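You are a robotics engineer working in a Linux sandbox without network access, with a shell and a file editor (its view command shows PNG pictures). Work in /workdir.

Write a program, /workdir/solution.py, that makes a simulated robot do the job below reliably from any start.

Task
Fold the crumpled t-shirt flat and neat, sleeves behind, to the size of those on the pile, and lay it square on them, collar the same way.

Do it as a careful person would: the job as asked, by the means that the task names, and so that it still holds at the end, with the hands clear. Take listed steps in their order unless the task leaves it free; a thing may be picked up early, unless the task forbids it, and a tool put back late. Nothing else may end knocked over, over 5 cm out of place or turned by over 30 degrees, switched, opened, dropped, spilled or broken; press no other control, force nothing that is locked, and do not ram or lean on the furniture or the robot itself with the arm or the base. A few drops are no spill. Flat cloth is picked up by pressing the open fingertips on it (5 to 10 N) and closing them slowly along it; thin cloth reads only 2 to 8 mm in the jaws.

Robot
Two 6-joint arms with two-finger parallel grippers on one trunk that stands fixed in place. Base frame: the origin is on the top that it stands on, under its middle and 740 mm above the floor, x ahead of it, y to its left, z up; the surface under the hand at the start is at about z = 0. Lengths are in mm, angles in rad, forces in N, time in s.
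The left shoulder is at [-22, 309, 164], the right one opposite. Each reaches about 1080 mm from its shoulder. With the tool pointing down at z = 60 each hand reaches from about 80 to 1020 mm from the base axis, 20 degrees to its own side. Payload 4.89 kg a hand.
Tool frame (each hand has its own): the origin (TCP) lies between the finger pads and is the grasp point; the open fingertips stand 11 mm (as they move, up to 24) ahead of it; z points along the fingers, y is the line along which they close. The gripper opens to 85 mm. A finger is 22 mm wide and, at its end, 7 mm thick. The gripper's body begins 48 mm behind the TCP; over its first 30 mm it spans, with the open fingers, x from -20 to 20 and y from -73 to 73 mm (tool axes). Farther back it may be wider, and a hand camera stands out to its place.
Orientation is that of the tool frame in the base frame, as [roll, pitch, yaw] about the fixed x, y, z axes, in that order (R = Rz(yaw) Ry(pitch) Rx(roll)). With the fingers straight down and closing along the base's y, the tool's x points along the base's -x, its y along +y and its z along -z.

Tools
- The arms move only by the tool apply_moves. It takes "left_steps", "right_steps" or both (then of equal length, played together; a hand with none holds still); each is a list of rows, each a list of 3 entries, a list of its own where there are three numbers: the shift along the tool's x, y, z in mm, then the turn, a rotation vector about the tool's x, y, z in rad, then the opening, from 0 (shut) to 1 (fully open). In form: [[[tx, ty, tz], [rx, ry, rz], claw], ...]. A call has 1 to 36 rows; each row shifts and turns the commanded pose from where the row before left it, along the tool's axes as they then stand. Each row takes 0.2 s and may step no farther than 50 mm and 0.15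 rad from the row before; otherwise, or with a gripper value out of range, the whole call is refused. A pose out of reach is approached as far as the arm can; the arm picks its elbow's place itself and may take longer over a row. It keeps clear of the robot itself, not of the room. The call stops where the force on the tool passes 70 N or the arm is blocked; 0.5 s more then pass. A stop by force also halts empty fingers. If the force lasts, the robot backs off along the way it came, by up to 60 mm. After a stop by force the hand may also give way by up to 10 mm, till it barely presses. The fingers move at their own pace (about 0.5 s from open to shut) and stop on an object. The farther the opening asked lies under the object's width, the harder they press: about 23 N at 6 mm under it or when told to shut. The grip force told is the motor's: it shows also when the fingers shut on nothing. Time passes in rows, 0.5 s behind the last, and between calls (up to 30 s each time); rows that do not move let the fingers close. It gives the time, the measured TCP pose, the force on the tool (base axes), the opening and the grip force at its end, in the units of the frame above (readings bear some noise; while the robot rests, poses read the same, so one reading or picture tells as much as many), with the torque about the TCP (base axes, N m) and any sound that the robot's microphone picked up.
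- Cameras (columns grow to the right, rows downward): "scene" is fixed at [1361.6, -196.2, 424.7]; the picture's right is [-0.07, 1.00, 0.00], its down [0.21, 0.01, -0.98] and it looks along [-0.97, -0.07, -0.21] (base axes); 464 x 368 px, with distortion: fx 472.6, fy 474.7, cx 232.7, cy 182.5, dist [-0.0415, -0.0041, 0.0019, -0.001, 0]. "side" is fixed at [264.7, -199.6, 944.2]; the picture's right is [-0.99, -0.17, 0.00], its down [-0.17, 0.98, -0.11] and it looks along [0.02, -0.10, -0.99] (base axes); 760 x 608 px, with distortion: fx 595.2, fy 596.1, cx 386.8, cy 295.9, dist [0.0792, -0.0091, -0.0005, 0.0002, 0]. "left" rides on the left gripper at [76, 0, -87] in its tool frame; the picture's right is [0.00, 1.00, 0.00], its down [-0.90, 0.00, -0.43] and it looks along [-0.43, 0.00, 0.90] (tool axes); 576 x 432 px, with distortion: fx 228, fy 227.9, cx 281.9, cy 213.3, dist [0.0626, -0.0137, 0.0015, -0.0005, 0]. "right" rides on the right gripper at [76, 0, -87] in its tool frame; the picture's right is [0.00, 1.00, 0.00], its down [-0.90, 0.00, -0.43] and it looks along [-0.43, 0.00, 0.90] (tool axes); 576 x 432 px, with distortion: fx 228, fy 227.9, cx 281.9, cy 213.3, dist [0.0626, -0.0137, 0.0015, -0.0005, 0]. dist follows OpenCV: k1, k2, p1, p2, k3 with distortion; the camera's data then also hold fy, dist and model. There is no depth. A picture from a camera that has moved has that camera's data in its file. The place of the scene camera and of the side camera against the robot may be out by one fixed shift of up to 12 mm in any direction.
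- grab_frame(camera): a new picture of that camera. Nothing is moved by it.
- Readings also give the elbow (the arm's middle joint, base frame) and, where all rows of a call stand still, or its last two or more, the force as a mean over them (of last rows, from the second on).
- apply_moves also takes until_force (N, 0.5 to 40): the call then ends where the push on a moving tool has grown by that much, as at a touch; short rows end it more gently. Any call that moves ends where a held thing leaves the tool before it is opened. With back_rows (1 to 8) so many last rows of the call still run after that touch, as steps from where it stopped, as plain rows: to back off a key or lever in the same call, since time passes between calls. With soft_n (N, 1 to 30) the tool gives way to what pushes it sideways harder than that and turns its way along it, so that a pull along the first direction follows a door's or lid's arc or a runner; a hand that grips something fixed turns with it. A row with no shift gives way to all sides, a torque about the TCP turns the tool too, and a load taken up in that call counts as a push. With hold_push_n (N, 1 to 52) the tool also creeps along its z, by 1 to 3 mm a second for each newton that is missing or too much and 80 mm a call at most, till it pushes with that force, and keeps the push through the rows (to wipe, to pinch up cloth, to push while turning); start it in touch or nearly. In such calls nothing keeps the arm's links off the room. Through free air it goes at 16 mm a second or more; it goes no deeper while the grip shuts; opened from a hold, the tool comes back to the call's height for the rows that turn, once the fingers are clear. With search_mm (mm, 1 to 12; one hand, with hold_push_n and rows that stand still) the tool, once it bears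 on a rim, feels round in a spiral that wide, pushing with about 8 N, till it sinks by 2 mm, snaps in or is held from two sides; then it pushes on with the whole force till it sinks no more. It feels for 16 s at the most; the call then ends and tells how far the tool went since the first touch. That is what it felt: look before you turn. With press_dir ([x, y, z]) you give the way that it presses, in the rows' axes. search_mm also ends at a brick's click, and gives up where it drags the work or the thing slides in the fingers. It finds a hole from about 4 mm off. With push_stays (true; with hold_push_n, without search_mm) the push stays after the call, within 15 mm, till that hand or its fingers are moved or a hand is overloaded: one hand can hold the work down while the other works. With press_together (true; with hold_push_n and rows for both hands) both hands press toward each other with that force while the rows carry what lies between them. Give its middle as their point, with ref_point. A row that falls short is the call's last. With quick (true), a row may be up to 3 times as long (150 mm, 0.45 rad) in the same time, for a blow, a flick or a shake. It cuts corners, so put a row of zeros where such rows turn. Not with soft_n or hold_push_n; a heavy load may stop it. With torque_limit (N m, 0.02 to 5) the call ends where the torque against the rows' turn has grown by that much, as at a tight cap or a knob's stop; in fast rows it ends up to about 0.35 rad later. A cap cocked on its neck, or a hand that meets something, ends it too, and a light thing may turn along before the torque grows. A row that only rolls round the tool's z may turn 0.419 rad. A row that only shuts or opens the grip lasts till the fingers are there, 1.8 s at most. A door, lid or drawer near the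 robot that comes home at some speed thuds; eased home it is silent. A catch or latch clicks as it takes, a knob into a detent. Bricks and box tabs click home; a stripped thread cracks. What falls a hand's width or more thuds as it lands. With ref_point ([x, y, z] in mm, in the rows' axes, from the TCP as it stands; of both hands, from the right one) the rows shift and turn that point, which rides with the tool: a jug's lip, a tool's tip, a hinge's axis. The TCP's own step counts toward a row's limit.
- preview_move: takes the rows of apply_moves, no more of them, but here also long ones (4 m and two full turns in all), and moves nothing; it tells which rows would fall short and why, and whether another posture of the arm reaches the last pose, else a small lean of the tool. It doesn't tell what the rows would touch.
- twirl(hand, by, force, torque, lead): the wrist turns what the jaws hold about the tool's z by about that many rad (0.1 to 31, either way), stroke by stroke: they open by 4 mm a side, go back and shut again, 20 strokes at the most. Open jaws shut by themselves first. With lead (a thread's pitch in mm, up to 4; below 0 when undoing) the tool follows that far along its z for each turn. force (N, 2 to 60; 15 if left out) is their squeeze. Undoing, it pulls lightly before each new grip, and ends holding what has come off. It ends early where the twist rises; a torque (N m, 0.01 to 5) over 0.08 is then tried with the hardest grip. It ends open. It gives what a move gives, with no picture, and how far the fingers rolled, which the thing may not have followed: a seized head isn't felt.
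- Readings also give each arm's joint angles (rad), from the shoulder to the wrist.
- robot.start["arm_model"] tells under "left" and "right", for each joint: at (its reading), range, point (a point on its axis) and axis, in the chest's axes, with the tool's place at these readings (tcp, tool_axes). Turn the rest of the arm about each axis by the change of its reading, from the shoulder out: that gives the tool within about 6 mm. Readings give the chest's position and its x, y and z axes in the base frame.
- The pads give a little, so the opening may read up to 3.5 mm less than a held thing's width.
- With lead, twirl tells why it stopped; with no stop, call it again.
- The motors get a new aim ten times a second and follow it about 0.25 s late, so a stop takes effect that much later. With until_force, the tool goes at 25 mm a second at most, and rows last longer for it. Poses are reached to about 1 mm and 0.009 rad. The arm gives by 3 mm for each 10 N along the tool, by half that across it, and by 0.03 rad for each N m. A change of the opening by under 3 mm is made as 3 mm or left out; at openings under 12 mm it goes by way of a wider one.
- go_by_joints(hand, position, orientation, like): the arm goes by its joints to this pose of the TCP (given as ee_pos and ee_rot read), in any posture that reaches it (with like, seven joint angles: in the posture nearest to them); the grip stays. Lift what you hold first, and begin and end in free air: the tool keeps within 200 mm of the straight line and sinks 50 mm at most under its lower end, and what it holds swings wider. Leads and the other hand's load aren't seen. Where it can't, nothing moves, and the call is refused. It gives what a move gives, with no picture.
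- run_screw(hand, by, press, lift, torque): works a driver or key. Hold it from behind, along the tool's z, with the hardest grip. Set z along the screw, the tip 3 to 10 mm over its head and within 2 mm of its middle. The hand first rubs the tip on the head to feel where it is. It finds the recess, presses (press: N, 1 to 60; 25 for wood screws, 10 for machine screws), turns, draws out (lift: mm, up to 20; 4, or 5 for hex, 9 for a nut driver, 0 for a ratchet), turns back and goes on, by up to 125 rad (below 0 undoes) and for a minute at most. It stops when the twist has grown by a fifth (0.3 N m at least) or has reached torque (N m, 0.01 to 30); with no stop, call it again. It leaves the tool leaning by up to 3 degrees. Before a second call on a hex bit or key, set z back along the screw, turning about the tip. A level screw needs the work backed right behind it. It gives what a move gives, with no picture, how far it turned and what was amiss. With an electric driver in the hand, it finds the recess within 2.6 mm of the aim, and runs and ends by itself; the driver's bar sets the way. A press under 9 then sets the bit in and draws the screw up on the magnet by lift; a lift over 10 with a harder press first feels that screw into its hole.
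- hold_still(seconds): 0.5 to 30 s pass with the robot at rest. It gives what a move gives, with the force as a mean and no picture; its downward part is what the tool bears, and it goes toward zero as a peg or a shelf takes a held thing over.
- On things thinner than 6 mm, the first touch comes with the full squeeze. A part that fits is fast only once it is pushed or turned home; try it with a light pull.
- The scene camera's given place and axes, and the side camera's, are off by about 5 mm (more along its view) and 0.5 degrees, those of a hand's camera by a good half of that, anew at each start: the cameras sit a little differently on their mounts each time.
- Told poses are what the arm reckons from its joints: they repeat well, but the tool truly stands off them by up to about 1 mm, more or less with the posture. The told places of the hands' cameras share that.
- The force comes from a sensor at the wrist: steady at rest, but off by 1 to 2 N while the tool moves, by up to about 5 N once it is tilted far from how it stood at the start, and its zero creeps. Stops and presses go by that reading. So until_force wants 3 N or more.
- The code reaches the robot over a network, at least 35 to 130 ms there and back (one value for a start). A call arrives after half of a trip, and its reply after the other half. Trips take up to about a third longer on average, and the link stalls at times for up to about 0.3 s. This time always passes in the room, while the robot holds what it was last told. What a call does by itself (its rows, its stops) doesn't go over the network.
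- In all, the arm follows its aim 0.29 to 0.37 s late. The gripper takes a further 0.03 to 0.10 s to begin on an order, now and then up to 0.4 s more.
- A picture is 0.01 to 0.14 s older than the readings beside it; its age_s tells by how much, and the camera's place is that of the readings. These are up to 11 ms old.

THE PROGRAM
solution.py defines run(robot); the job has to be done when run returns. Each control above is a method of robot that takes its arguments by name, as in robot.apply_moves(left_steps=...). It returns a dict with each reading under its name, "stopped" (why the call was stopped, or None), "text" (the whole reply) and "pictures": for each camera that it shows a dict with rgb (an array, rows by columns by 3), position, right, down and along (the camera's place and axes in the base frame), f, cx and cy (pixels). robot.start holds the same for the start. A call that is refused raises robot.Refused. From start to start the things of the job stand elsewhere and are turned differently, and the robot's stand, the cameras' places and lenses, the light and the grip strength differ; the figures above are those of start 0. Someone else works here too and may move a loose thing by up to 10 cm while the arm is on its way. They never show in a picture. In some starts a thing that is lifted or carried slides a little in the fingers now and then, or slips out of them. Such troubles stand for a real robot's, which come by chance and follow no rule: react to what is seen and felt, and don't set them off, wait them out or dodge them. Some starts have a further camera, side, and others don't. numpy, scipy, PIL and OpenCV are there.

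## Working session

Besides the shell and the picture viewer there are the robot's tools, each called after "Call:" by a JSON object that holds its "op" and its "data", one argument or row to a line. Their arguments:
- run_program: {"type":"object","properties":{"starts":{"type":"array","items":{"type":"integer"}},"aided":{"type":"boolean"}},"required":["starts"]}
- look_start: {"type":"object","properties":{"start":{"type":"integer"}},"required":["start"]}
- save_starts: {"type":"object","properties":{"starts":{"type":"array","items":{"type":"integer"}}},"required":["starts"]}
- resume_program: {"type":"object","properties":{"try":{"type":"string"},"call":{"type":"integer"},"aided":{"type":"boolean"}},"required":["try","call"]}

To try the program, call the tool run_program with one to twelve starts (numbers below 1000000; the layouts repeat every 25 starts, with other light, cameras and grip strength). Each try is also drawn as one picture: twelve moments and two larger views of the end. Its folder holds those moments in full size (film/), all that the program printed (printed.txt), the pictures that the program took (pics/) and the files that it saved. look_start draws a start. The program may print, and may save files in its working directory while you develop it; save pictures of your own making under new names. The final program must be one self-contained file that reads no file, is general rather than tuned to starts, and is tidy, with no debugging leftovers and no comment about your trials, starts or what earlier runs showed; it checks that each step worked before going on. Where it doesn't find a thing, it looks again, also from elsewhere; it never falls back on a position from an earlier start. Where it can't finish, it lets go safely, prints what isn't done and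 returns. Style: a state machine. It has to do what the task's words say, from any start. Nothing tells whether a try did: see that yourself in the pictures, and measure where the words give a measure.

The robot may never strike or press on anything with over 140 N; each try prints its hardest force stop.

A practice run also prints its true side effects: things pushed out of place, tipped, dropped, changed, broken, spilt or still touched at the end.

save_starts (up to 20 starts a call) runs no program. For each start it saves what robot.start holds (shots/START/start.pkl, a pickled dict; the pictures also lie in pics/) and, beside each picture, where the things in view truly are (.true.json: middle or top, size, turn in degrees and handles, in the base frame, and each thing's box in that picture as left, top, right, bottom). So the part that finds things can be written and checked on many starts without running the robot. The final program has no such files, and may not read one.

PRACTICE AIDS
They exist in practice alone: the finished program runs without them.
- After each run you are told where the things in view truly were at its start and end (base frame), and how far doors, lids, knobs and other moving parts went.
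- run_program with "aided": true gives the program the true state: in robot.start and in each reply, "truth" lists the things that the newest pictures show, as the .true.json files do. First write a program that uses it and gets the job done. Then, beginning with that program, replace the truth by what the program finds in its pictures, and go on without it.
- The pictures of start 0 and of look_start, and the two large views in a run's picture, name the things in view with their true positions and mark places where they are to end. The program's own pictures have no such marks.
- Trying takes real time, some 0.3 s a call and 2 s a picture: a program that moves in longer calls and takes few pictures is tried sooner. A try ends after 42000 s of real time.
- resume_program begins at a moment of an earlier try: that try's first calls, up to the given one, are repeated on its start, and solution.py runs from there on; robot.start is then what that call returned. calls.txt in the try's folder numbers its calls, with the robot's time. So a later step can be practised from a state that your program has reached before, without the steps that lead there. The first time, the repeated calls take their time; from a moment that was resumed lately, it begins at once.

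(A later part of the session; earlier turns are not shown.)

```bash
cd /workdir && cat src/core.py
```

```text
import math
from collections import namedtuple

import cv2
import numpy as np
from scipy.spatial.transform import Rotation

HANDS = ("left", "right")
QUARTER = math.pi / 2
UP = np.array([0.0, 0.0, 1.0])


# ---------------------------------------------------------------- geometry

def unit(v):
    v = np.asarray(v, float)
    return v / max(np.linalg.norm(v), 1e-9)


def dist(a, b):
    return float(np.linalg.norm(np.asarray(a, float)[:2] - np.asarray(b, float)[:2]))


def heading(v):
    return math.atan2(v[1], v[0])


def direction(angle):
    return np.array([math.cos(angle), math.sin(angle)])


def wrap(angle, period=2 * math.pi):
    return (angle + period / 2) % period - period / 2


def tool_axes(pose):
    """A pose is x, y, z, yaw and the lean (x, y) of the fingers out of straight down."""
    lean = Rotation.from_rotvec([pose[5], -pose[4], 0.0])
    return (lean * Rotation.from_euler("z", pose[3])).as_matrix() @ np.diag([-1.0, 1.0, -1.0])


def pose_of(position, axes, near_yaw):
    z = axes[:, 2]
    lean = unit(z[:2]) * math.acos(np.clip(-z[2], -1, 1))
    upright = Rotation.from_rotvec([-lean[1], lean[0], 0.0]).as_matrix() @ axes
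    yaw = near_yaw + wrap(heading(-upright[:, 0]) - near_yaw)
    return np.r_[position, yaw, lean]


def clearance(limbs, others):
    """The smallest gap between two sets of capsules."""
    (a, ra), (b, rb) = ((np.concatenate([np.linspace(p, q, 9) for p, q, _ in group]),
                         np.repeat([radius for _, _, radius in group], 9)) for group in (limbs, others))
    return float((np.linalg.norm(a[:, None] - b, axis=2) - ra[:, None] - rb).min())


# ---------------------------------------------------------------- the robot

class Stopped(Exception):
    """A move ended early: the cloth slipped out, or an arm met something."""


class Arm:
    """The build of one arm, its readings, and the pose and opening that it was last told."""
    UPPER, FORE, LINK, OFFSET, WRIST = 425.0, 392.0, 100.0, 133.0, 242.0
    NEAREST, SPAN, BACK = 280.0, 790.0, -160.0
    LEANS = np.array([(x, y) for x in range(-36, 37) for y in range(-36, 37) if math.hypot(x, y) <= 36]) * 0.04

    def __init__(self, name, start):
        self.name = name
        self.base = np.array(start["arm_model"][name]["point"][0]) + start["chest position"]
        self.side = np.sign(self.base[1])
        self.opening, self.holding = 1.0, False
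        self.read(start)
        self.pose = pose_of(self.position, self.turn, 0.0)

    def read(self, reply):
        self.position = np.array(reply[self.name + "_ee_pos"], float)
        self.turn = Rotation.from_euler("xyz", reply[self.name + "_ee_rot"]).as_matrix()
        self.force = np.array(reply[self.name + "_contact_force"], float)
        self.width = reply[self.name + "_width"]

    def plane(self, wrist):
        """The heading of the arm's plane, and how far along it a wrist place lies."""
        x, y = wrist[..., 0] - self.base[0], wrist[..., 1] - self.base[1]
        radius = np.maximum(np.hypot(x, y), self.OFFSET + 1)
        return np.arctan2(y, x) + self.side * np.arcsin(self.OFFSET / radius), np.sqrt(radius ** 2 - self.OFFSET ** 2)

    def rise(self, far, high):
        """The upper arm's slope that brings the forearm's end so far out and up."""
        span = np.hypot(far, high)
        bend = (self.UPPER ** 2 + span ** 2 - self.FORE ** 2) / (2 * self.UPPER * span)
        return np.arctan2(high, far) + np.arccos(np.clip(bend, -1, 1))

    def limbs(self, pose=None):
        """The arm as capsules (end, end, radius), as it stands or at a pose."""
        tcp, (x, y, z) = (self.position, self.turn.T) if pose is None else (pose[:3], tool_axes(pose).T)
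        base, wrist = self.base, tcp - self.WRIST * z
        ahead = np.r_[direction(self.plane(wrist)[0]), 0]
        out = self.side * np.cross(ahead, UP)
        link = self.side * unit(np.cross(out, z))
        knee = wrist - self.OFFSET * out - self.LINK * link
        rise = self.rise((knee - base) @ ahead, knee[2] - base[2])
        elbow = base + self.UPPER * (math.cos(rise) * ahead + math.sin(rise) * UP)
        return [(base * [1, 1, 0], base + 20 * UP, 78), (base, base + 163 * out, 68),
                (base + 138 * out, elbow + 138 * out, 60), (elbow + 163 * out, elbow + 7 * out, 68),
                (elbow + 7 * out, knee + 7 * out, 50), (knee - 13 * out, knee + self.OFFSET * out, 52),
                (wrist - 120 * link, wrist, 52), (wrist - 25 * z, tcp - 90 * z, 52),
                (tcp - 90 * z + 76 * x, tcp - 90 * z, 30), (tcp - 60 * z - 45 * y, tcp - 60 * z + 45 * y, 32),
                (tcp - 60 * z, tcp + 10 * z, 15 + self.width / 2)]

    def reaches(self, place, leans, slack=0.0):
        """For each lean of the tool, whether the arm gets to the place clear of its own base."""
        angle = np.maximum(np.linalg.norm(leans, axis=-1), 1e-6)
        z = np.stack([leans[..., 0] * np.sin(angle) / angle, leans[..., 1] * np.sin(angle) / angle, -np.cos(angle)], -1)
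        wrist = np.asarray(place, float) - self.WRIST * z
        plane, far = self.plane(wrist)
        ahead = z[..., 0] * np.cos(plane) + z[..., 1] * np.sin(plane)
        outward = np.arctan2(ahead, -z[..., 2])
        knee = far - self.LINK * np.cos(outward), wrist[..., 2] - self.base[2] - self.LINK * np.sin(outward)
        elbow = self.base[0] + self.UPPER * np.cos(self.rise(*knee)) * np.cos(plane) + np.minimum(163 * self.side * np.sin(plane), -25)
        nearest = self.NEAREST - np.interp(place[2], [300, 600], [0, 90])
        return ((np.hypot(far, self.OFFSET) > nearest - slack) & (np.hypot(*knee) < self.SPAN + slack)
                & (elbow > self.BACK - slack) & (np.hypot(ahead, z[..., 2]) > 0.45))

    def lean_for(self, place, along=None, prefer=(0.0, 0.0), slack=0.0):
        """The lean nearest to the preferred one, best along a given line, that reaches a place."""
        prefer = np.asarray(prefer, float)
        if self.reaches(place, prefer, slack):
            return prefer
        leans = self.LEANS[self.reaches(place, self.LEANS, slack)]
        if not len(leans):
            return unit(np.asarray(place[:2]) - self.base[:2]) * 1.2
        cost = np.linalg.norm(leans - prefer, axis=1)
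        if along is not None:
            cost += 2.5 * np.abs((leans - prefer) @ [-along[1], along[0]])
        return leans[np.argmin(cost)]

    def at(self, place, yaw=None, along=None, prefer=(0.0, 0.0)):
        return np.r_[place, self.pose[3] if yaw is None else yaw, self.lean_for(place, along, prefer)]

    def can_roll(self, pose):
        return abs(self.plane(pose[:3] - self.WRIST * tool_axes(pose)[:, 2])[0] - pose[3]) < 2.85

    def way(self, begin, end, count):
        """Evenly spaced poses from one to another, leaning where the straight way is out of reach."""
        poses = np.linspace(begin, end, count + 1)
        knots = np.linspace(begin, end, 7)
        if not all(self.reaches(knot[:3], knot[4:], 15.0) for knot in knots[1:-1]):
            for knot in knots[1:-1]:
                knot[4:] = self.lean_for(knot[:3], prefer=knot[4:], slack=5.0)
            for axis in (4, 5):
                poses[:, axis] = np.interp(np.linspace(0, 6, count + 1), range(7), knots[:, axis])
        return poses


class Rig:
    """Both arms: straight moves, the fingers and the hands' cameras."""

    def __init__(self, robot):
        self.robot = robot
        self.arm = {hand: Arm(hand, robot.start) for hand in HANDS}

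    def __getitem__(self, hand):
        return self.arm[hand]

    def play(self, rows, **options):
        """Runs one call; returns why it failed, if it did."""
        holders = [arm for arm in self.arm.values() if arm.holding and arm.opening == 0]
        reply = self.robot.apply_moves(**{hand + "_steps": r for hand, r in rows.items()}, **options)
        for arm in self.arm.values():
            arm.read(reply)
            arm.holding = arm.opening == 0 and arm.width > 1.15
        return reply["stopped"] or (None if all(arm.holding for arm in holders) else "the cloth slipped out")

    def resync(self, hands, always=False):
        for hand in hands:
            arm = self.arm[hand]
            if Rotation.from_matrix(arm.turn.T @ tool_axes(arm.pose)).magnitude() > 0.06:
                arm.pose = pose_of(arm.position, arm.turn, arm.pose[3])
            elif always or np.linalg.norm(arm.position - arm.pose[:3]) > 9:
                arm.pose = np.r_[arm.position, arm.pose[3:]]

    def tracks(self, paths, paces):
        """The poses of each row, the hands keeping step from one pose of their paths to the next."""
        track = {hand: [self.arm[hand].pose] for hand in paths}
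        most = 0.27 if max(paces) > 50 else 0.12
        for k, pace in enumerate(paces):
            ends = {hand: np.asarray(path[min(k, len(path) - 1)], float) for hand, path in paths.items()}
            least = max(np.linalg.norm((end - track[hand][-1])[:3]) / pace for hand, end in ends.items())
            for count in range(max(math.ceil(least), 1), 99):
                legs = {hand: self.arm[hand].way(track[hand][-1], end, count) for hand, end in ends.items()}
                steps = np.concatenate([np.diff(leg, axis=0) for leg in legs.values()])
                if np.hypot(steps[:, 3], np.linalg.norm(steps[:, 4:], axis=1)).max() < most:
                    break
            for hand, leg in legs.items():
                track[hand] += list(leg[1:])
        return track

    def room(self, paths):
        """The least gap between the two arms on their way through these poses."""
        track = self.tracks(paths, [60.0] * max(len(path) for path in paths.values()))
        count = len(next(iter(track.values())))
        limbs = [[arm.limbs(pose) for pose in track[hand][1:]] if hand in track else [arm.limbs()] * (count - 1)
                 for hand, arm in self.arm.items()]
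        return min(map(clearance, *limbs))

    def move(self, paths, pace=48.0, opening=None, **options):
        """Moves the hands together through their poses, at so many mm a row."""
        paces = np.broadcast_to(pace, max(len(path) for path in paths.values()))
        track, rows = self.tracks(paths, paces), {}
        for hand, poses in track.items():
            if opening is not None:
                self.arm[hand].opening = opening
            axes = [tool_axes(pose) for pose in poses]
            rows[hand] = [[(axes[i].T @ (poses[i + 1] - poses[i])[:3]).tolist(),
                           Rotation.from_matrix(axes[i].T @ axes[i + 1]).as_rotvec().tolist(), self.arm[hand].opening]
                          for i in range(len(poses) - 1)]
        if max(paces) > 50:
            options["quick"] = True
        for first in range(0, len(next(iter(rows.values()))), 36):
            stopped = self.play({hand: r[first:first + 36] for hand, r in rows.items()}, **options)
            for hand in paths:
                arm, poses = self.arm[hand], track[hand][first:first + 37]
                arm.pose = min(poses, key=lambda p: np.linalg.norm(p[:3] - arm.position)) if stopped else poses[-1]
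            self.resync(paths, always=bool(stopped))
            if stopped:
                raise Stopped(stopped)

    def fingers(self, hands, openings, **options):
        for hand in hands:
            self.arm[hand].opening = openings[-1]
        rows = [[[0, 0, 0], [0, 0, 0], float(opening)] for opening in openings]
        self.play({hand: rows for hand in hands}, **options)
        self.resync(hands, always=bool(options))

    def picture(self, camera):
        return View(self.robot.grab_frame(camera=camera)["pictures"][camera], camera, self.arm)


# ---------------------------------------------------------------- pictures

class View:
    """One picture of a hand's camera, with what of it is hidden by the robot."""

    def __init__(self, picture, camera, arms):
        self.rgb = np.asarray(picture["rgb"])
        self.place = np.array(picture["position"], float)
        self.axes = np.array([picture[k] for k in ("right", "down", "along")], float)
        self.focal = np.array([picture["f"], picture.get("fy", picture["f"])], float)
        self.centre = np.array([picture["cx"], picture["cy"]], float)
        self.lens = list(picture.get("dist", [0.0] * 5))
        self.clear = np.ones(self.rgb.shape[:2], np.uint8)
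        for hand, arm in arms.items():
            self.hide(arm.limbs()[:5] if hand == camera else arm.limbs())
        tips = arms[camera].position + 27 * arms[camera].turn[:, 2] + 14 * arms[camera].turn[:, 0]
        self.clear[int(self.project(tips)[1]):] = 0

    def hide(self, limbs):
        circle = np.array([direction(a) for a in np.linspace(0, 2 * math.pi, 12, endpoint=False)])
        for a, b, radius in limbs:
            for ball in np.linspace(a, b, int(np.linalg.norm(b - a) / 25) + 2):
                ray = ball - self.place
                far = np.linalg.norm(ray)
                if far < 1.1 * radius:
                    continue
                side = unit(np.cross(ray, self.axes[0] + 0.01))
                ring = ball + circle @ [side, np.cross(unit(ray), side)] * radius / math.sqrt(1 - (radius / far) ** 2)
                u, v, ok = self.project(ring)
                if ok.sum() >= 3:
                    cv2.fillConvexPoly(self.clear, cv2.convexHull(np.c_[u, v][ok].astype(np.int32)), 0)

    def project(self, points):
        local = (np.asarray(points, np.float32) - self.place.astype(np.float32)) @ self.axes.T.astype(np.float32)
        depth = np.maximum(local[..., 2], 1.0)
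        x, y = local[..., 0] / depth, local[..., 1] / depth
        r2 = np.minimum(x * x + y * y, 4.0)
        k1, k2, p1, p2, k3 = self.lens
        gain = 1 + r2 * (k1 + r2 * (k2 + r2 * k3))
        u = (x * gain + 2 * p1 * x * y + p2 * (r2 + 2 * x * x)) * float(self.focal[0]) + float(self.centre[0])
        v = (y * gain + 2 * p2 * x * y + p1 * (r2 + 2 * y * y)) * float(self.focal[1]) + float(self.centre[1])
        return u, v, (local[..., 2] > 1) & (x * x + y * y < 36)


class Plan:
    """Pictures laid together as seen from straight above, at one height; colours are relative to the table's."""
    LOW, HIGH, CELL, WORK = np.array([-100.0, -1020.0]), (800.0, 620.0), 2.0, 530.0

    def __init__(self, views, z=4.0):
        xs, ys = (np.arange(a, b, self.CELL, dtype=np.float32) for a, b in zip(self.LOW, self.HIGH))
        grid = np.stack(np.broadcast_arrays(xs[:, None], ys[None, :], np.float32(z)), -1)
        self.xy = grid[..., :2]
        best = np.zeros(grid.shape[:2], np.float32)
        self.colour = np.zeros(grid.shape, np.float32)
        for view in views:
            u, v, ok = view.project(grid)
            u, v = np.where(ok, u, -9).astype(np.float32), v.astype(np.float32)
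            seen = cv2.remap(view.clear, u, v, cv2.INTER_NEAREST) > 0
            seen &= (u > 2) & (v > 2) & (u < view.rgb.shape[1] - 3) & (v < view.rgb.shape[0] - 3)
            near = seen & (grid[..., 0] < self.WORK)
            if near.sum() < 500:
                continue
            colour = cv2.remap(cv2.GaussianBlur(view.rgb.astype(np.float32), (0, 0), 0.6) + 6, u, v, cv2.INTER_LINEAR)
            samples = colour[near][::7]
            colour /= np.median(samples[samples.sum(1) >= np.percentile(samples.sum(1), 75)], axis=0)
            ray = grid - view.place.astype(np.float32)
            worth = seen * np.abs(ray[..., 2]) * 1e6 / np.einsum("ijk,ijk->ij", ray, ray) ** 1.5
            better = worth > best
            best[better], self.colour[better] = worth[better], colour[better]
        self.seen = best > 0
        self.tint = np.log((self.colour[..., 2] + 1e-3) / (self.colour[..., 0] + 1e-3))
        self.blue = cv2.morphologyEx((self.tint > 0.5).astype(np.uint8), cv2.MORPH_OPEN, disc(1))
        sharp, soft = (cv2.GaussianBlur(self.colour.mean(2), (0, 0), size) + 1e-3 for size in (0.6, 3.0))
        self.grain = np.clip(sharp / soft - 1, -0.025, 0.025)

    def places(self, pixels):
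        return self.LOW + np.asarray(pixels, float).reshape(-1, 2)[:, ::-1] * self.CELL

    def pixels(self, places):
        return np.round((np.asarray(places, float).reshape(-1, 2) - self.LOW)[:, ::-1] / self.CELL).astype(np.int32)

    def sample(self, image, places):
        columns, rows = np.clip(self.pixels(places), 0, np.array(image.shape[1::-1]) - 1).T
        return image[rows, columns]

    def front_edge(self):
        """How far ahead the table ends: where the ground darkens most, in the median over its width."""
        light, ground = self.colour[..., 1], self.seen & (cv2.dilate(self.blue, disc(4)) == 0) & (self.xy[..., 0] > 300)
        fall = np.where(ground[:-6] & ground[6:], light[:-6] - light[6:], 0)
        columns = fall.max(0) > 0.15
        return float(np.median(self.xy[fall.argmax(0)[columns] + 3, 0, 0])) if columns.any() else math.inf


def disc(radius):
    return cv2.getStructuringElement(cv2.MORPH_ELLIPSE, (2 * radius + 1, 2 * radius + 1))


def signed_distance(inside):
    """The distance to a mask's border in cells, below zero within it."""
    within, without = (cv2.distanceTransform(m.astype(np.uint8), cv2.DIST_L2, 5) for m in (inside > 0, inside == 0))
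    return np.where(inside > 0, 0.5 - within, without - 0.5).astype(np.float32)


def patches(mask, least):
    """The mask's connected parts with their holes filled, the largest first."""
    contours = cv2.findContours(mask.astype(np.uint8), cv2.RETR_EXTERNAL, cv2.CHAIN_APPROX_NONE)[0]
    contours = sorted((c for c in contours if cv2.contourArea(c) * Plan.CELL ** 2 > least), key=cv2.contourArea)
    return [cv2.fillPoly(np.zeros(mask.shape, np.uint8), [c], 1) for c in contours[::-1]]


def rim(mask):
    return max(cv2.findContours(mask, cv2.RETR_EXTERNAL, cv2.CHAIN_APPROX_NONE)[0], key=len)[:, 0]
```

```bash
cd /workdir && cat src/see.py
```

```text
class Outline:
    """A t-shirt's outline, flat or folded down to a size: u across from the middle, v down from the collar's tips."""
    LENGTH, HALF, NECK = 660.0, 236.0, (0.0, 17.0)
    SIDE = np.array([(0, 17), (45, 12), (78, 0), (93, 18), (206, 68), (365, 185), (277, 307), (HALF, 283), (HALF, LENGTH)])
    CELL, LOW = 4.0, np.array([-1000.0, -700.0])
    AROUND = np.stack(np.meshgrid(*[[0, -1, 1]] * 3), -1).reshape(-1, 3) * [1 / 280, 1, 1]

    def __init__(self, width=None, length=LENGTH):
        side = self.SIDE if width is None else np.r_[self.SIDE[:4], [(width / 2, self.top(width / 2)), (width / 2, length)]]
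        self.corners = np.r_[side, side[:0:-1] * [-1, 1]]
        inside = np.zeros((2000, 2000), np.uint8)
        cv2.fillPoly(inside, [np.round(self.corners - self.LOW).astype(np.int32)], 1)
        self.field = np.ascontiguousarray(signed_distance(inside)[::int(self.CELL), ::int(self.CELL)])

    def outside(self, u, v):
        """How far points lie outside the outline; below zero within it."""
        column, row = (((np.atleast_2d(w) - low) / self.CELL).astype(np.float32) for w, low in zip((u, v), self.LOW))
        return cv2.remap(self.field, column, row, cv2.INTER_LINEAR, borderMode=cv2.BORDER_REPLICATE)

    @classmethod
    def top(cls, u):
        return float(np.interp(abs(u), cls.SIDE[:6, 0], cls.SIDE[:6, 1]))

    @staticmethod
    def material(poses, spots):
        """The (u, v) of spots; a pose is the shirt's turn and the (u, v) of the spots' origin."""
        turn, u, v = (np.reshape(poses, (-1, 3))[:, k, None].astype(np.float32) for k in range(3))
        a, b = np.asarray(spots, np.float32).reshape(-1, 2).T
        return u + b * np.cos(turn) + a * np.sin(turn), v + b * np.sin(turn) - a * np.cos(turn)

    @staticmethod
    def spots(pose, points):
        du, dv = (np.reshape(points, (-1, 2)) - pose[1:]).T
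        return np.c_[du * math.sin(pose[0]) - dv * math.cos(pose[0]), du * math.cos(pose[0]) + dv * math.sin(pose[0])]

    def settle(self, pose, spots, weights, stiffness=0.0, steps=(8, 6, 4, 3, 2, 1, 1)):
        """The pose near a given one that best lays the outline on spots of a border."""
        first = pose
        for step in steps:
            tries = pose + self.AROUND * step
            costs = np.minimum(np.abs(self.outside(*self.material(tries, spots))), 10 + 2 * step) @ weights
            pose = tries[np.argmin(costs / weights.sum() + stiffness * np.abs(tries - first) @ [280, 1, 1])]
        return pose


class Frame:
    """Axes on the table: a along a line, b to its right."""

    def __init__(self, origin, along):
        self.origin, self.along = np.asarray(origin, float), unit(along)
        self.across, self.stretch = self.along[::-1] * [1, -1], 1.0

    def local(self, places):
        return (np.reshape(places, (-1, 2)) - self.origin) @ np.array([self.along / self.stretch, self.across]).T

    def world(self, spots):
        return self.origin + np.reshape(spots, (-1, 2)) @ np.array([self.along * self.stretch, self.across])


class Sight:
    """What one look shows of the loose shirt: where it lies, and where the table is bare."""

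    def __init__(self, plan, cloth, known):
        self.plan, self.cloth = plan, cloth
        self.bare = known & (1 - cloth)
        self.gap = signed_distance(cloth) * plan.CELL
        self.middle = plan.xy[cloth > 0].mean(0)
        self.rim = plan.places(rim(cloth))
        self.border = self.rim[plan.sample(cv2.erode(known | cloth, disc(3)), self.rim) > 0]
        self.area = float(cloth.sum()) * plan.CELL ** 2

    def depth(self, places):
        return -self.plan.sample(self.gap, places)

    def inward(self, place, depth):
        """The nearest place that lies so deep within the cloth, and the way in."""
        deep = self.plan.xy[self.gap <= -min(depth, -self.gap.min())]
        grip = deep[np.argmin(np.linalg.norm(deep - place, axis=1))].astype(float)
        cloth = self.plan.xy[self.cloth > 0]
        return grip, heading(cloth[np.linalg.norm(cloth - grip, axis=1) < 90].mean(0) - place)

    def print_area(self, corners):
        """How much print shows on the cloth within some corners."""
        zone = cv2.fillConvexPoly(np.zeros_like(self.cloth), self.plan.pixels(corners), 1) > 0
        return float((zone & (self.gap < -8) & (self.plan.tint < 0.5) & self.plan.seen).sum()) * self.plan.CELL ** 2


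FLAT = Outline()
Grip = namedtuple("Grip", "point place half cost")


class Lay:
    """The outline fitted to a shirt that lies folded over once, along the line that it was held by."""
    MIRROR, STRETCHES = np.array([[1, 1], [1, -1]]), (0.97, 0.985, 1.0, 1.015, 1.03, 1.045)

    def __init__(self, sight, held, points=None):
        """held are the places where the hands let go, points the (u, v) that they held, if known."""
        self.sight, self.points = sight, None if points is None else np.abs(points)
        self.crease = self.find_crease(held)
        sparse = np.zeros(sight.cloth.shape, bool)
        sparse[::18, ::18] = True
        groups = [sight.border[::max(1, len(sight.border) // 130)], sight.plan.xy[sparse & (sight.gap < -12)],
                  sight.plan.xy[sparse & (sight.bare > 0) & (sight.gap > 12) & (sight.gap < 170)]]
        groups = [spots[spots[:, 1] > 18] for spots in map(self.crease.local, groups)]
        self.kind = np.concatenate([np.full(len(spots), k) for k, spots in enumerate(groups)])
        self.spots = np.concatenate(groups)
        self.held = self.crease.local(held) * [1, 0]
        nearest = np.linalg.norm(self.spots[:, None] - self.held, axis=2).min(1)
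        weights = np.interp(nearest, [60, 200], [0.3 if points is None else 0.8, 1.0]) * np.array([1.0, 0.5, 0.5])[self.kind]
        self.weights = (weights / max(weights[self.kind == 0].sum(), 1)).astype(np.float32)
        self.halves, self.misfit = self.search() if len(groups[0]) > 20 else (np.zeros((2, 3)), 9.0)
        self.upper, self.collar = self.upper_half(), None
        collar, support = self.fitted(Outline.NECK, range(-60, 61, 15), 0.0)
        if support > 0.65:
            self.collar = collar

    def find_crease(self, held):
        crease = Frame(np.mean(held, axis=0), np.subtract(*held))
        for band in (70, 25, 10):
            a, b = crease.local(self.sight.border).T
            on = (np.abs(a) < dist(*held) / 2 - 50) & (np.abs(b) < band)
            if on.sum() > 30:
                slope, offset = np.polyfit(a[on], b[on], 1)
                crease = Frame(crease.origin + offset * crease.across, crease.along + slope * crease.across)
        return crease

    def misfits(self, halves, stretch, cap, step=1):
        """How badly each pair of poses, for the half as it lies and the half folded over, explains the sight."""
        spots, kind = self.spots[::step] / [stretch, 1], self.kind[::step]
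        out = np.minimum(*(FLAT.outside(*FLAT.material(halves[:, k], spots * self.MIRROR[k])) for k in (0, 1)))
        wrong = np.maximum(out * (kind != 2), -out * (kind != 1))
        u, v = FLAT.material(halves.mean(1), self.held)
        off = FLAT.outside(u, v) if self.points is None else np.hypot(u - self.points[:, 0], v - self.points[:, 1]) - 15
        loose = np.clip(off - 30, 0, 100).sum(1)
        apart = np.abs(halves[:, 0] - halves[:, 1]) @ [280, 1, 1]
        return np.minimum(wrong, cap) @ self.weights[::step] * step / cap + loose / 400 + apart / 1000 + abs(stretch - 1) / 2

    def refine(self, halves, stretch, rounds):
        moves = np.concatenate([Outline.AROUND[:, None] * np.array(which)[:, None] for which in ((1, 1), (1, 0), (0, 1))])
        for step, cap, keep in rounds:
            tries = halves[:keep, None] + moves * step
            costs = self.misfits(tries.reshape(-1, 2, 3), stretch, cap).reshape(len(tries), -1)
            halves = tries[range(len(tries)), costs.argmin(1)][np.argsort(costs.min(1))]
        return float(costs.min()), stretch, halves

    def search(self):
        """Tries all poses coarsely, then refines the best with the shirt a little longer or shorter."""
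        grid = np.meshgrid(np.radians(np.arange(-180, 180, 6)), np.arange(0, 250, 25), np.arange(50, 660, 25))
        halves = np.stack(grid, -1).reshape(-1, 1, 3).repeat(2, axis=1)
        halves = halves[np.argsort(self.misfits(halves, 1.0, 45, 2))]
        halves = self.refine(halves, 1.0, ((14, 40, 120), (12, 35, 100), (10, 30, 70), (8, 30, 50)))[2]
        rounds = ((12, 25, 24), (8, 25, 16), (8, 25, 10), (6, 25, 8), (4, 25, 5), (4, 25, 3), (2, 25, 2), (2, 25, 1), (1, 25, 1))
        misfit, self.crease.stretch, halves = min(self.refine(halves, stretch, rounds) for stretch in self.STRETCHES)
        self.held[:, 0] /= self.crease.stretch
        return halves[0], misfit

    def half_of(self, point):
        return int(sum(FLAT.spots(pose, point)[0, 1] for pose in self.halves) < 0)

    def on_half(self, half, pose, points):
        return self.crease.world(FLAT.spots(pose, points) * self.MIRROR[half])

    def place(self, point, pose=None):
        half = self.half_of(point)
        return self.on_half(half, self.halves[half] if pose is None else pose, point)[0]

    def fitted(self, point, shifts=(0,), stiffness=0.06):
        """The pose by the border round one point alone, and how much of that border bears it out."""
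        half = self.half_of(point)
        by_collar = self.collar is not None and point[1] < 200 and half == self.half_of(Outline.NECK)
        pose = self.collar if by_collar else self.halves[half]
        centre = FLAT.spots(pose, point)[0]
        spots = self.crease.local(self.sight.border)
        spots = spots[spots[:, 1] > 18] * self.MIRROR[half] - centre
        if len(spots) == 0:
            return pose, 0.0
        weights = np.exp(-(np.sum(spots ** 2, axis=1) / 140 ** 2) ** 2) + 1e-6
        poses = [FLAT.settle(np.r_[pose[0], point] + [0, shift, 0], spots, weights, stiffness) for shift in shifts]
        off = np.abs(FLAT.outside(*FLAT.material(poses, spots)))
        best = np.argmin(np.minimum(off, 12) @ weights)
        return np.r_[poses[best][0], np.ravel(FLAT.material(poses[best], -centre))], (off[best] < 7) @ weights * Plan.CELL / 250

    def locate(self, point):
        pose, support = self.fitted(point)
        return self.place(point, pose), support

    def grip(self, point):
        """A pinch at a point of the shirt, if nothing but that part of it would be caught."""
        place, support = self.locate(point)
        a, b = self.crease.local(place)[0]
        other = 1 - self.half_of(point)
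        clear = FLAT.outside(*FLAT.material(self.halves[other], [a, b] * self.MIRROR[other]))[0, 0]
        if b < 40 or clear < (4 if point[1] < 200 else 14) or support < 0.35 or self.sight.depth(place)[0] < 4:
            return None
        return Grip(point, place, 1 - other, 60 * max(0.0, 0.7 - support) + 1.2 * max(0.0, 26 - clear))

    def end_grips(self):
        """Pinches at the two ends of the crease, where the hands let go: they belong to neither half."""
        points = np.array(FLAT.material(self.halves.mean(0), self.held))[:, 0].T
        return [Grip(point, self.sight.inward(place, 12)[0], None, 90.0) for point, place in zip(points, self.crease.world(self.held))]

    def upper_half(self):
        """The half along which the weave's stripes run where both halves overlap."""
        plan, on = self.sight.plan, (self.sight.gap < -10) & self.sight.plan.seen
        on[::2] = False
        spots, grain = self.crease.local(plan.xy[on][:30000]), plan.grain[on][:30000]
        points = [np.array(FLAT.material(pose, spots * mirror))[:, 0] for pose, mirror in zip(self.halves, self.MIRROR)]
        both = np.all([FLAT.outside(u, v)[0] < -15 for u, v in points], axis=0)
        stripes = [np.unique(u[both] // 2.5 + 1000 * (v[both] // 60), return_inverse=True)[1] for u, v in points]
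        return int(np.argmax([(np.bincount(stripe, grain[both]) ** 2 / np.bincount(stripe)).sum() for stripe in stripes]))

    def is_buried(self, first, second):
        """Whether the upper half lies far across the line between two grips on the lower one."""
        corners = [self.place(corner) for corner in FLAT.corners if self.half_of(corner) == self.upper]
        beyond = Frame(second.place, first.place - second.place).local(corners)[:, 1]
        return self.upper not in (first.half, second.half) and beyond.max(initial=0) > 170

    def downward(self, half):
        """The heading from the collar to the hem, on one half."""
        return heading(np.subtract(*self.on_half(half, self.halves[half], [(0, 1), (0, 0)])))

    def lies_lengthwise(self):
        """Whether the crease runs down one side of the shirt, with the collar to the right."""
        return self.misfit < 0.45 and abs(wrap(self.halves[0, 0] - math.pi)) < 0.35 and abs(self.halves[:, 1].mean()) > 70

    def far_side(self):
        return 1 if self.halves[:, 1].mean() < 0 else -1

    def creases(self):
        """How far from the shirt's middle a lengthwise crease runs, at the hem and at the shoulder."""
        hem, top = (self.fitted(point)[0] for point in ((self.far_side() * Outline.HALF, Outline.LENGTH), Outline.NECK))
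        return np.array([abs(u - (v - at) * math.tan(turn)) for (turn, u, at), v in ((hem, 640), (top, 60))])

    def shows_front(self):
        """Whether the print or the deep curve of the front's neck band is to be seen."""
        half = self.half_of(Outline.NECK)
        pose = self.halves[half] if self.collar is None else self.collar
        turns = np.linspace(-0.5, 1.05, 30) * self.far_side()
        band = np.concatenate([np.c_[wide * np.sin(turns), 5 + deep * np.cos(turns)] for wide, deep in ((84, 90), (66, 70))])
        darkness = max(-self.sight.plan.sample(self.sight.plan.grain, self.on_half(half, pose, band + shift)).mean()
                       for shift in np.mgrid[-6:7:3, -10:11:2].reshape(2, -1).T)
        chest = self.on_half(half, pose, [(-110, 140), (110, 140), (110, 240), (-110, 240)])
        self.darkness = darkness
        return darkness > 0.0075 or self.sight.print_area(chest) > 100


def median(values, otherwise):
    return float(np.median(values)) if len(values) else otherwise


class Packet:
    """A folded shirt's silhouette: its size, and axes with a from the collar's tips to the far end."""

    def __init__(self, sight, along=None):
        middle, sides, angle = cv2.minAreaRect(sight.rim.astype(np.float32))
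        ways = [direction(math.radians(angle) + k * QUARTER) for k in range(4)]
        ways = ways[int(sides[0] < sides[1])::2] if along is None else [max(ways, key=lambda way: way @ along)]
        border = sight.border if len(sight.border) > 50 else sight.rim
        self.misfit, self.frame, self.width, self.length = min((self.fit(border, middle, way) for way in ways), key=lambda f: f[0])
        self.border = self.frame.local(border)
        a, b = self.border.T
        self.bulge = float(max(np.abs(b).max() - self.width / 2, a.max() - self.length, -a.min()))

    @property
    def middle(self):
        return self.frame.world([self.length / 2, 0])[0]

    def corners(self, end, inset):
        """The two spots on one end's edge that lie so far in from the sides, the one at +b first."""
        spots = []
        for way in (1, -1):
            a, b = self.border.T * np.array([[1], [way]])
            away = np.abs(a - end) - (Outline.top(self.width / 2) if end == 0 else 0)
            across = median(b[(b > self.width / 4) & (away > 20) & (away < 70)], self.width / 2) - inset
            spots.append((median(a[(away < 70) & (np.abs(b - across) < 7)], end or Outline.top(across)), way * across))
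        return np.array(spots)

    @staticmethod
    def fit(border, middle, way):
        frame = Frame(middle, way)
        for _ in range(2):
            a, b = frame.local(border).T
            sides = [(side * b > 0.3 * np.ptp(b)) & (a > a.min() + 70) & (a < a.max() - 25) for side in (1, -1)]
            if min(on.sum() for on in sides) < 12:
                return math.inf, frame, 0.0, 0.0
            lines = [np.polyfit(a[on], b[on], 1) for on in sides]
            slope, offset = np.mean(lines, axis=0)
            frame = Frame(frame.origin + offset * frame.across, frame.along + slope * frame.across)
        width = float(lines[0][1] - lines[1][1])
        a, b = frame.local(border).T
        top = (a < a.min() + 70) & (np.abs(b) < width / 2 - 15)
        shoulders = median(a[top] - [Outline.top(u) for u in b[top]], a.min())
        length = median(a[(a > a.max() - 50) & (np.abs(b) < width / 2 - 25)], a.max()) - shoulders
        frame = Frame(frame.origin + shoulders * frame.along, frame.along)
        a, b = frame.local(border).T
        return float(np.abs(Outline(width, length).outside(b, a)).mean()), frame, width, length
```

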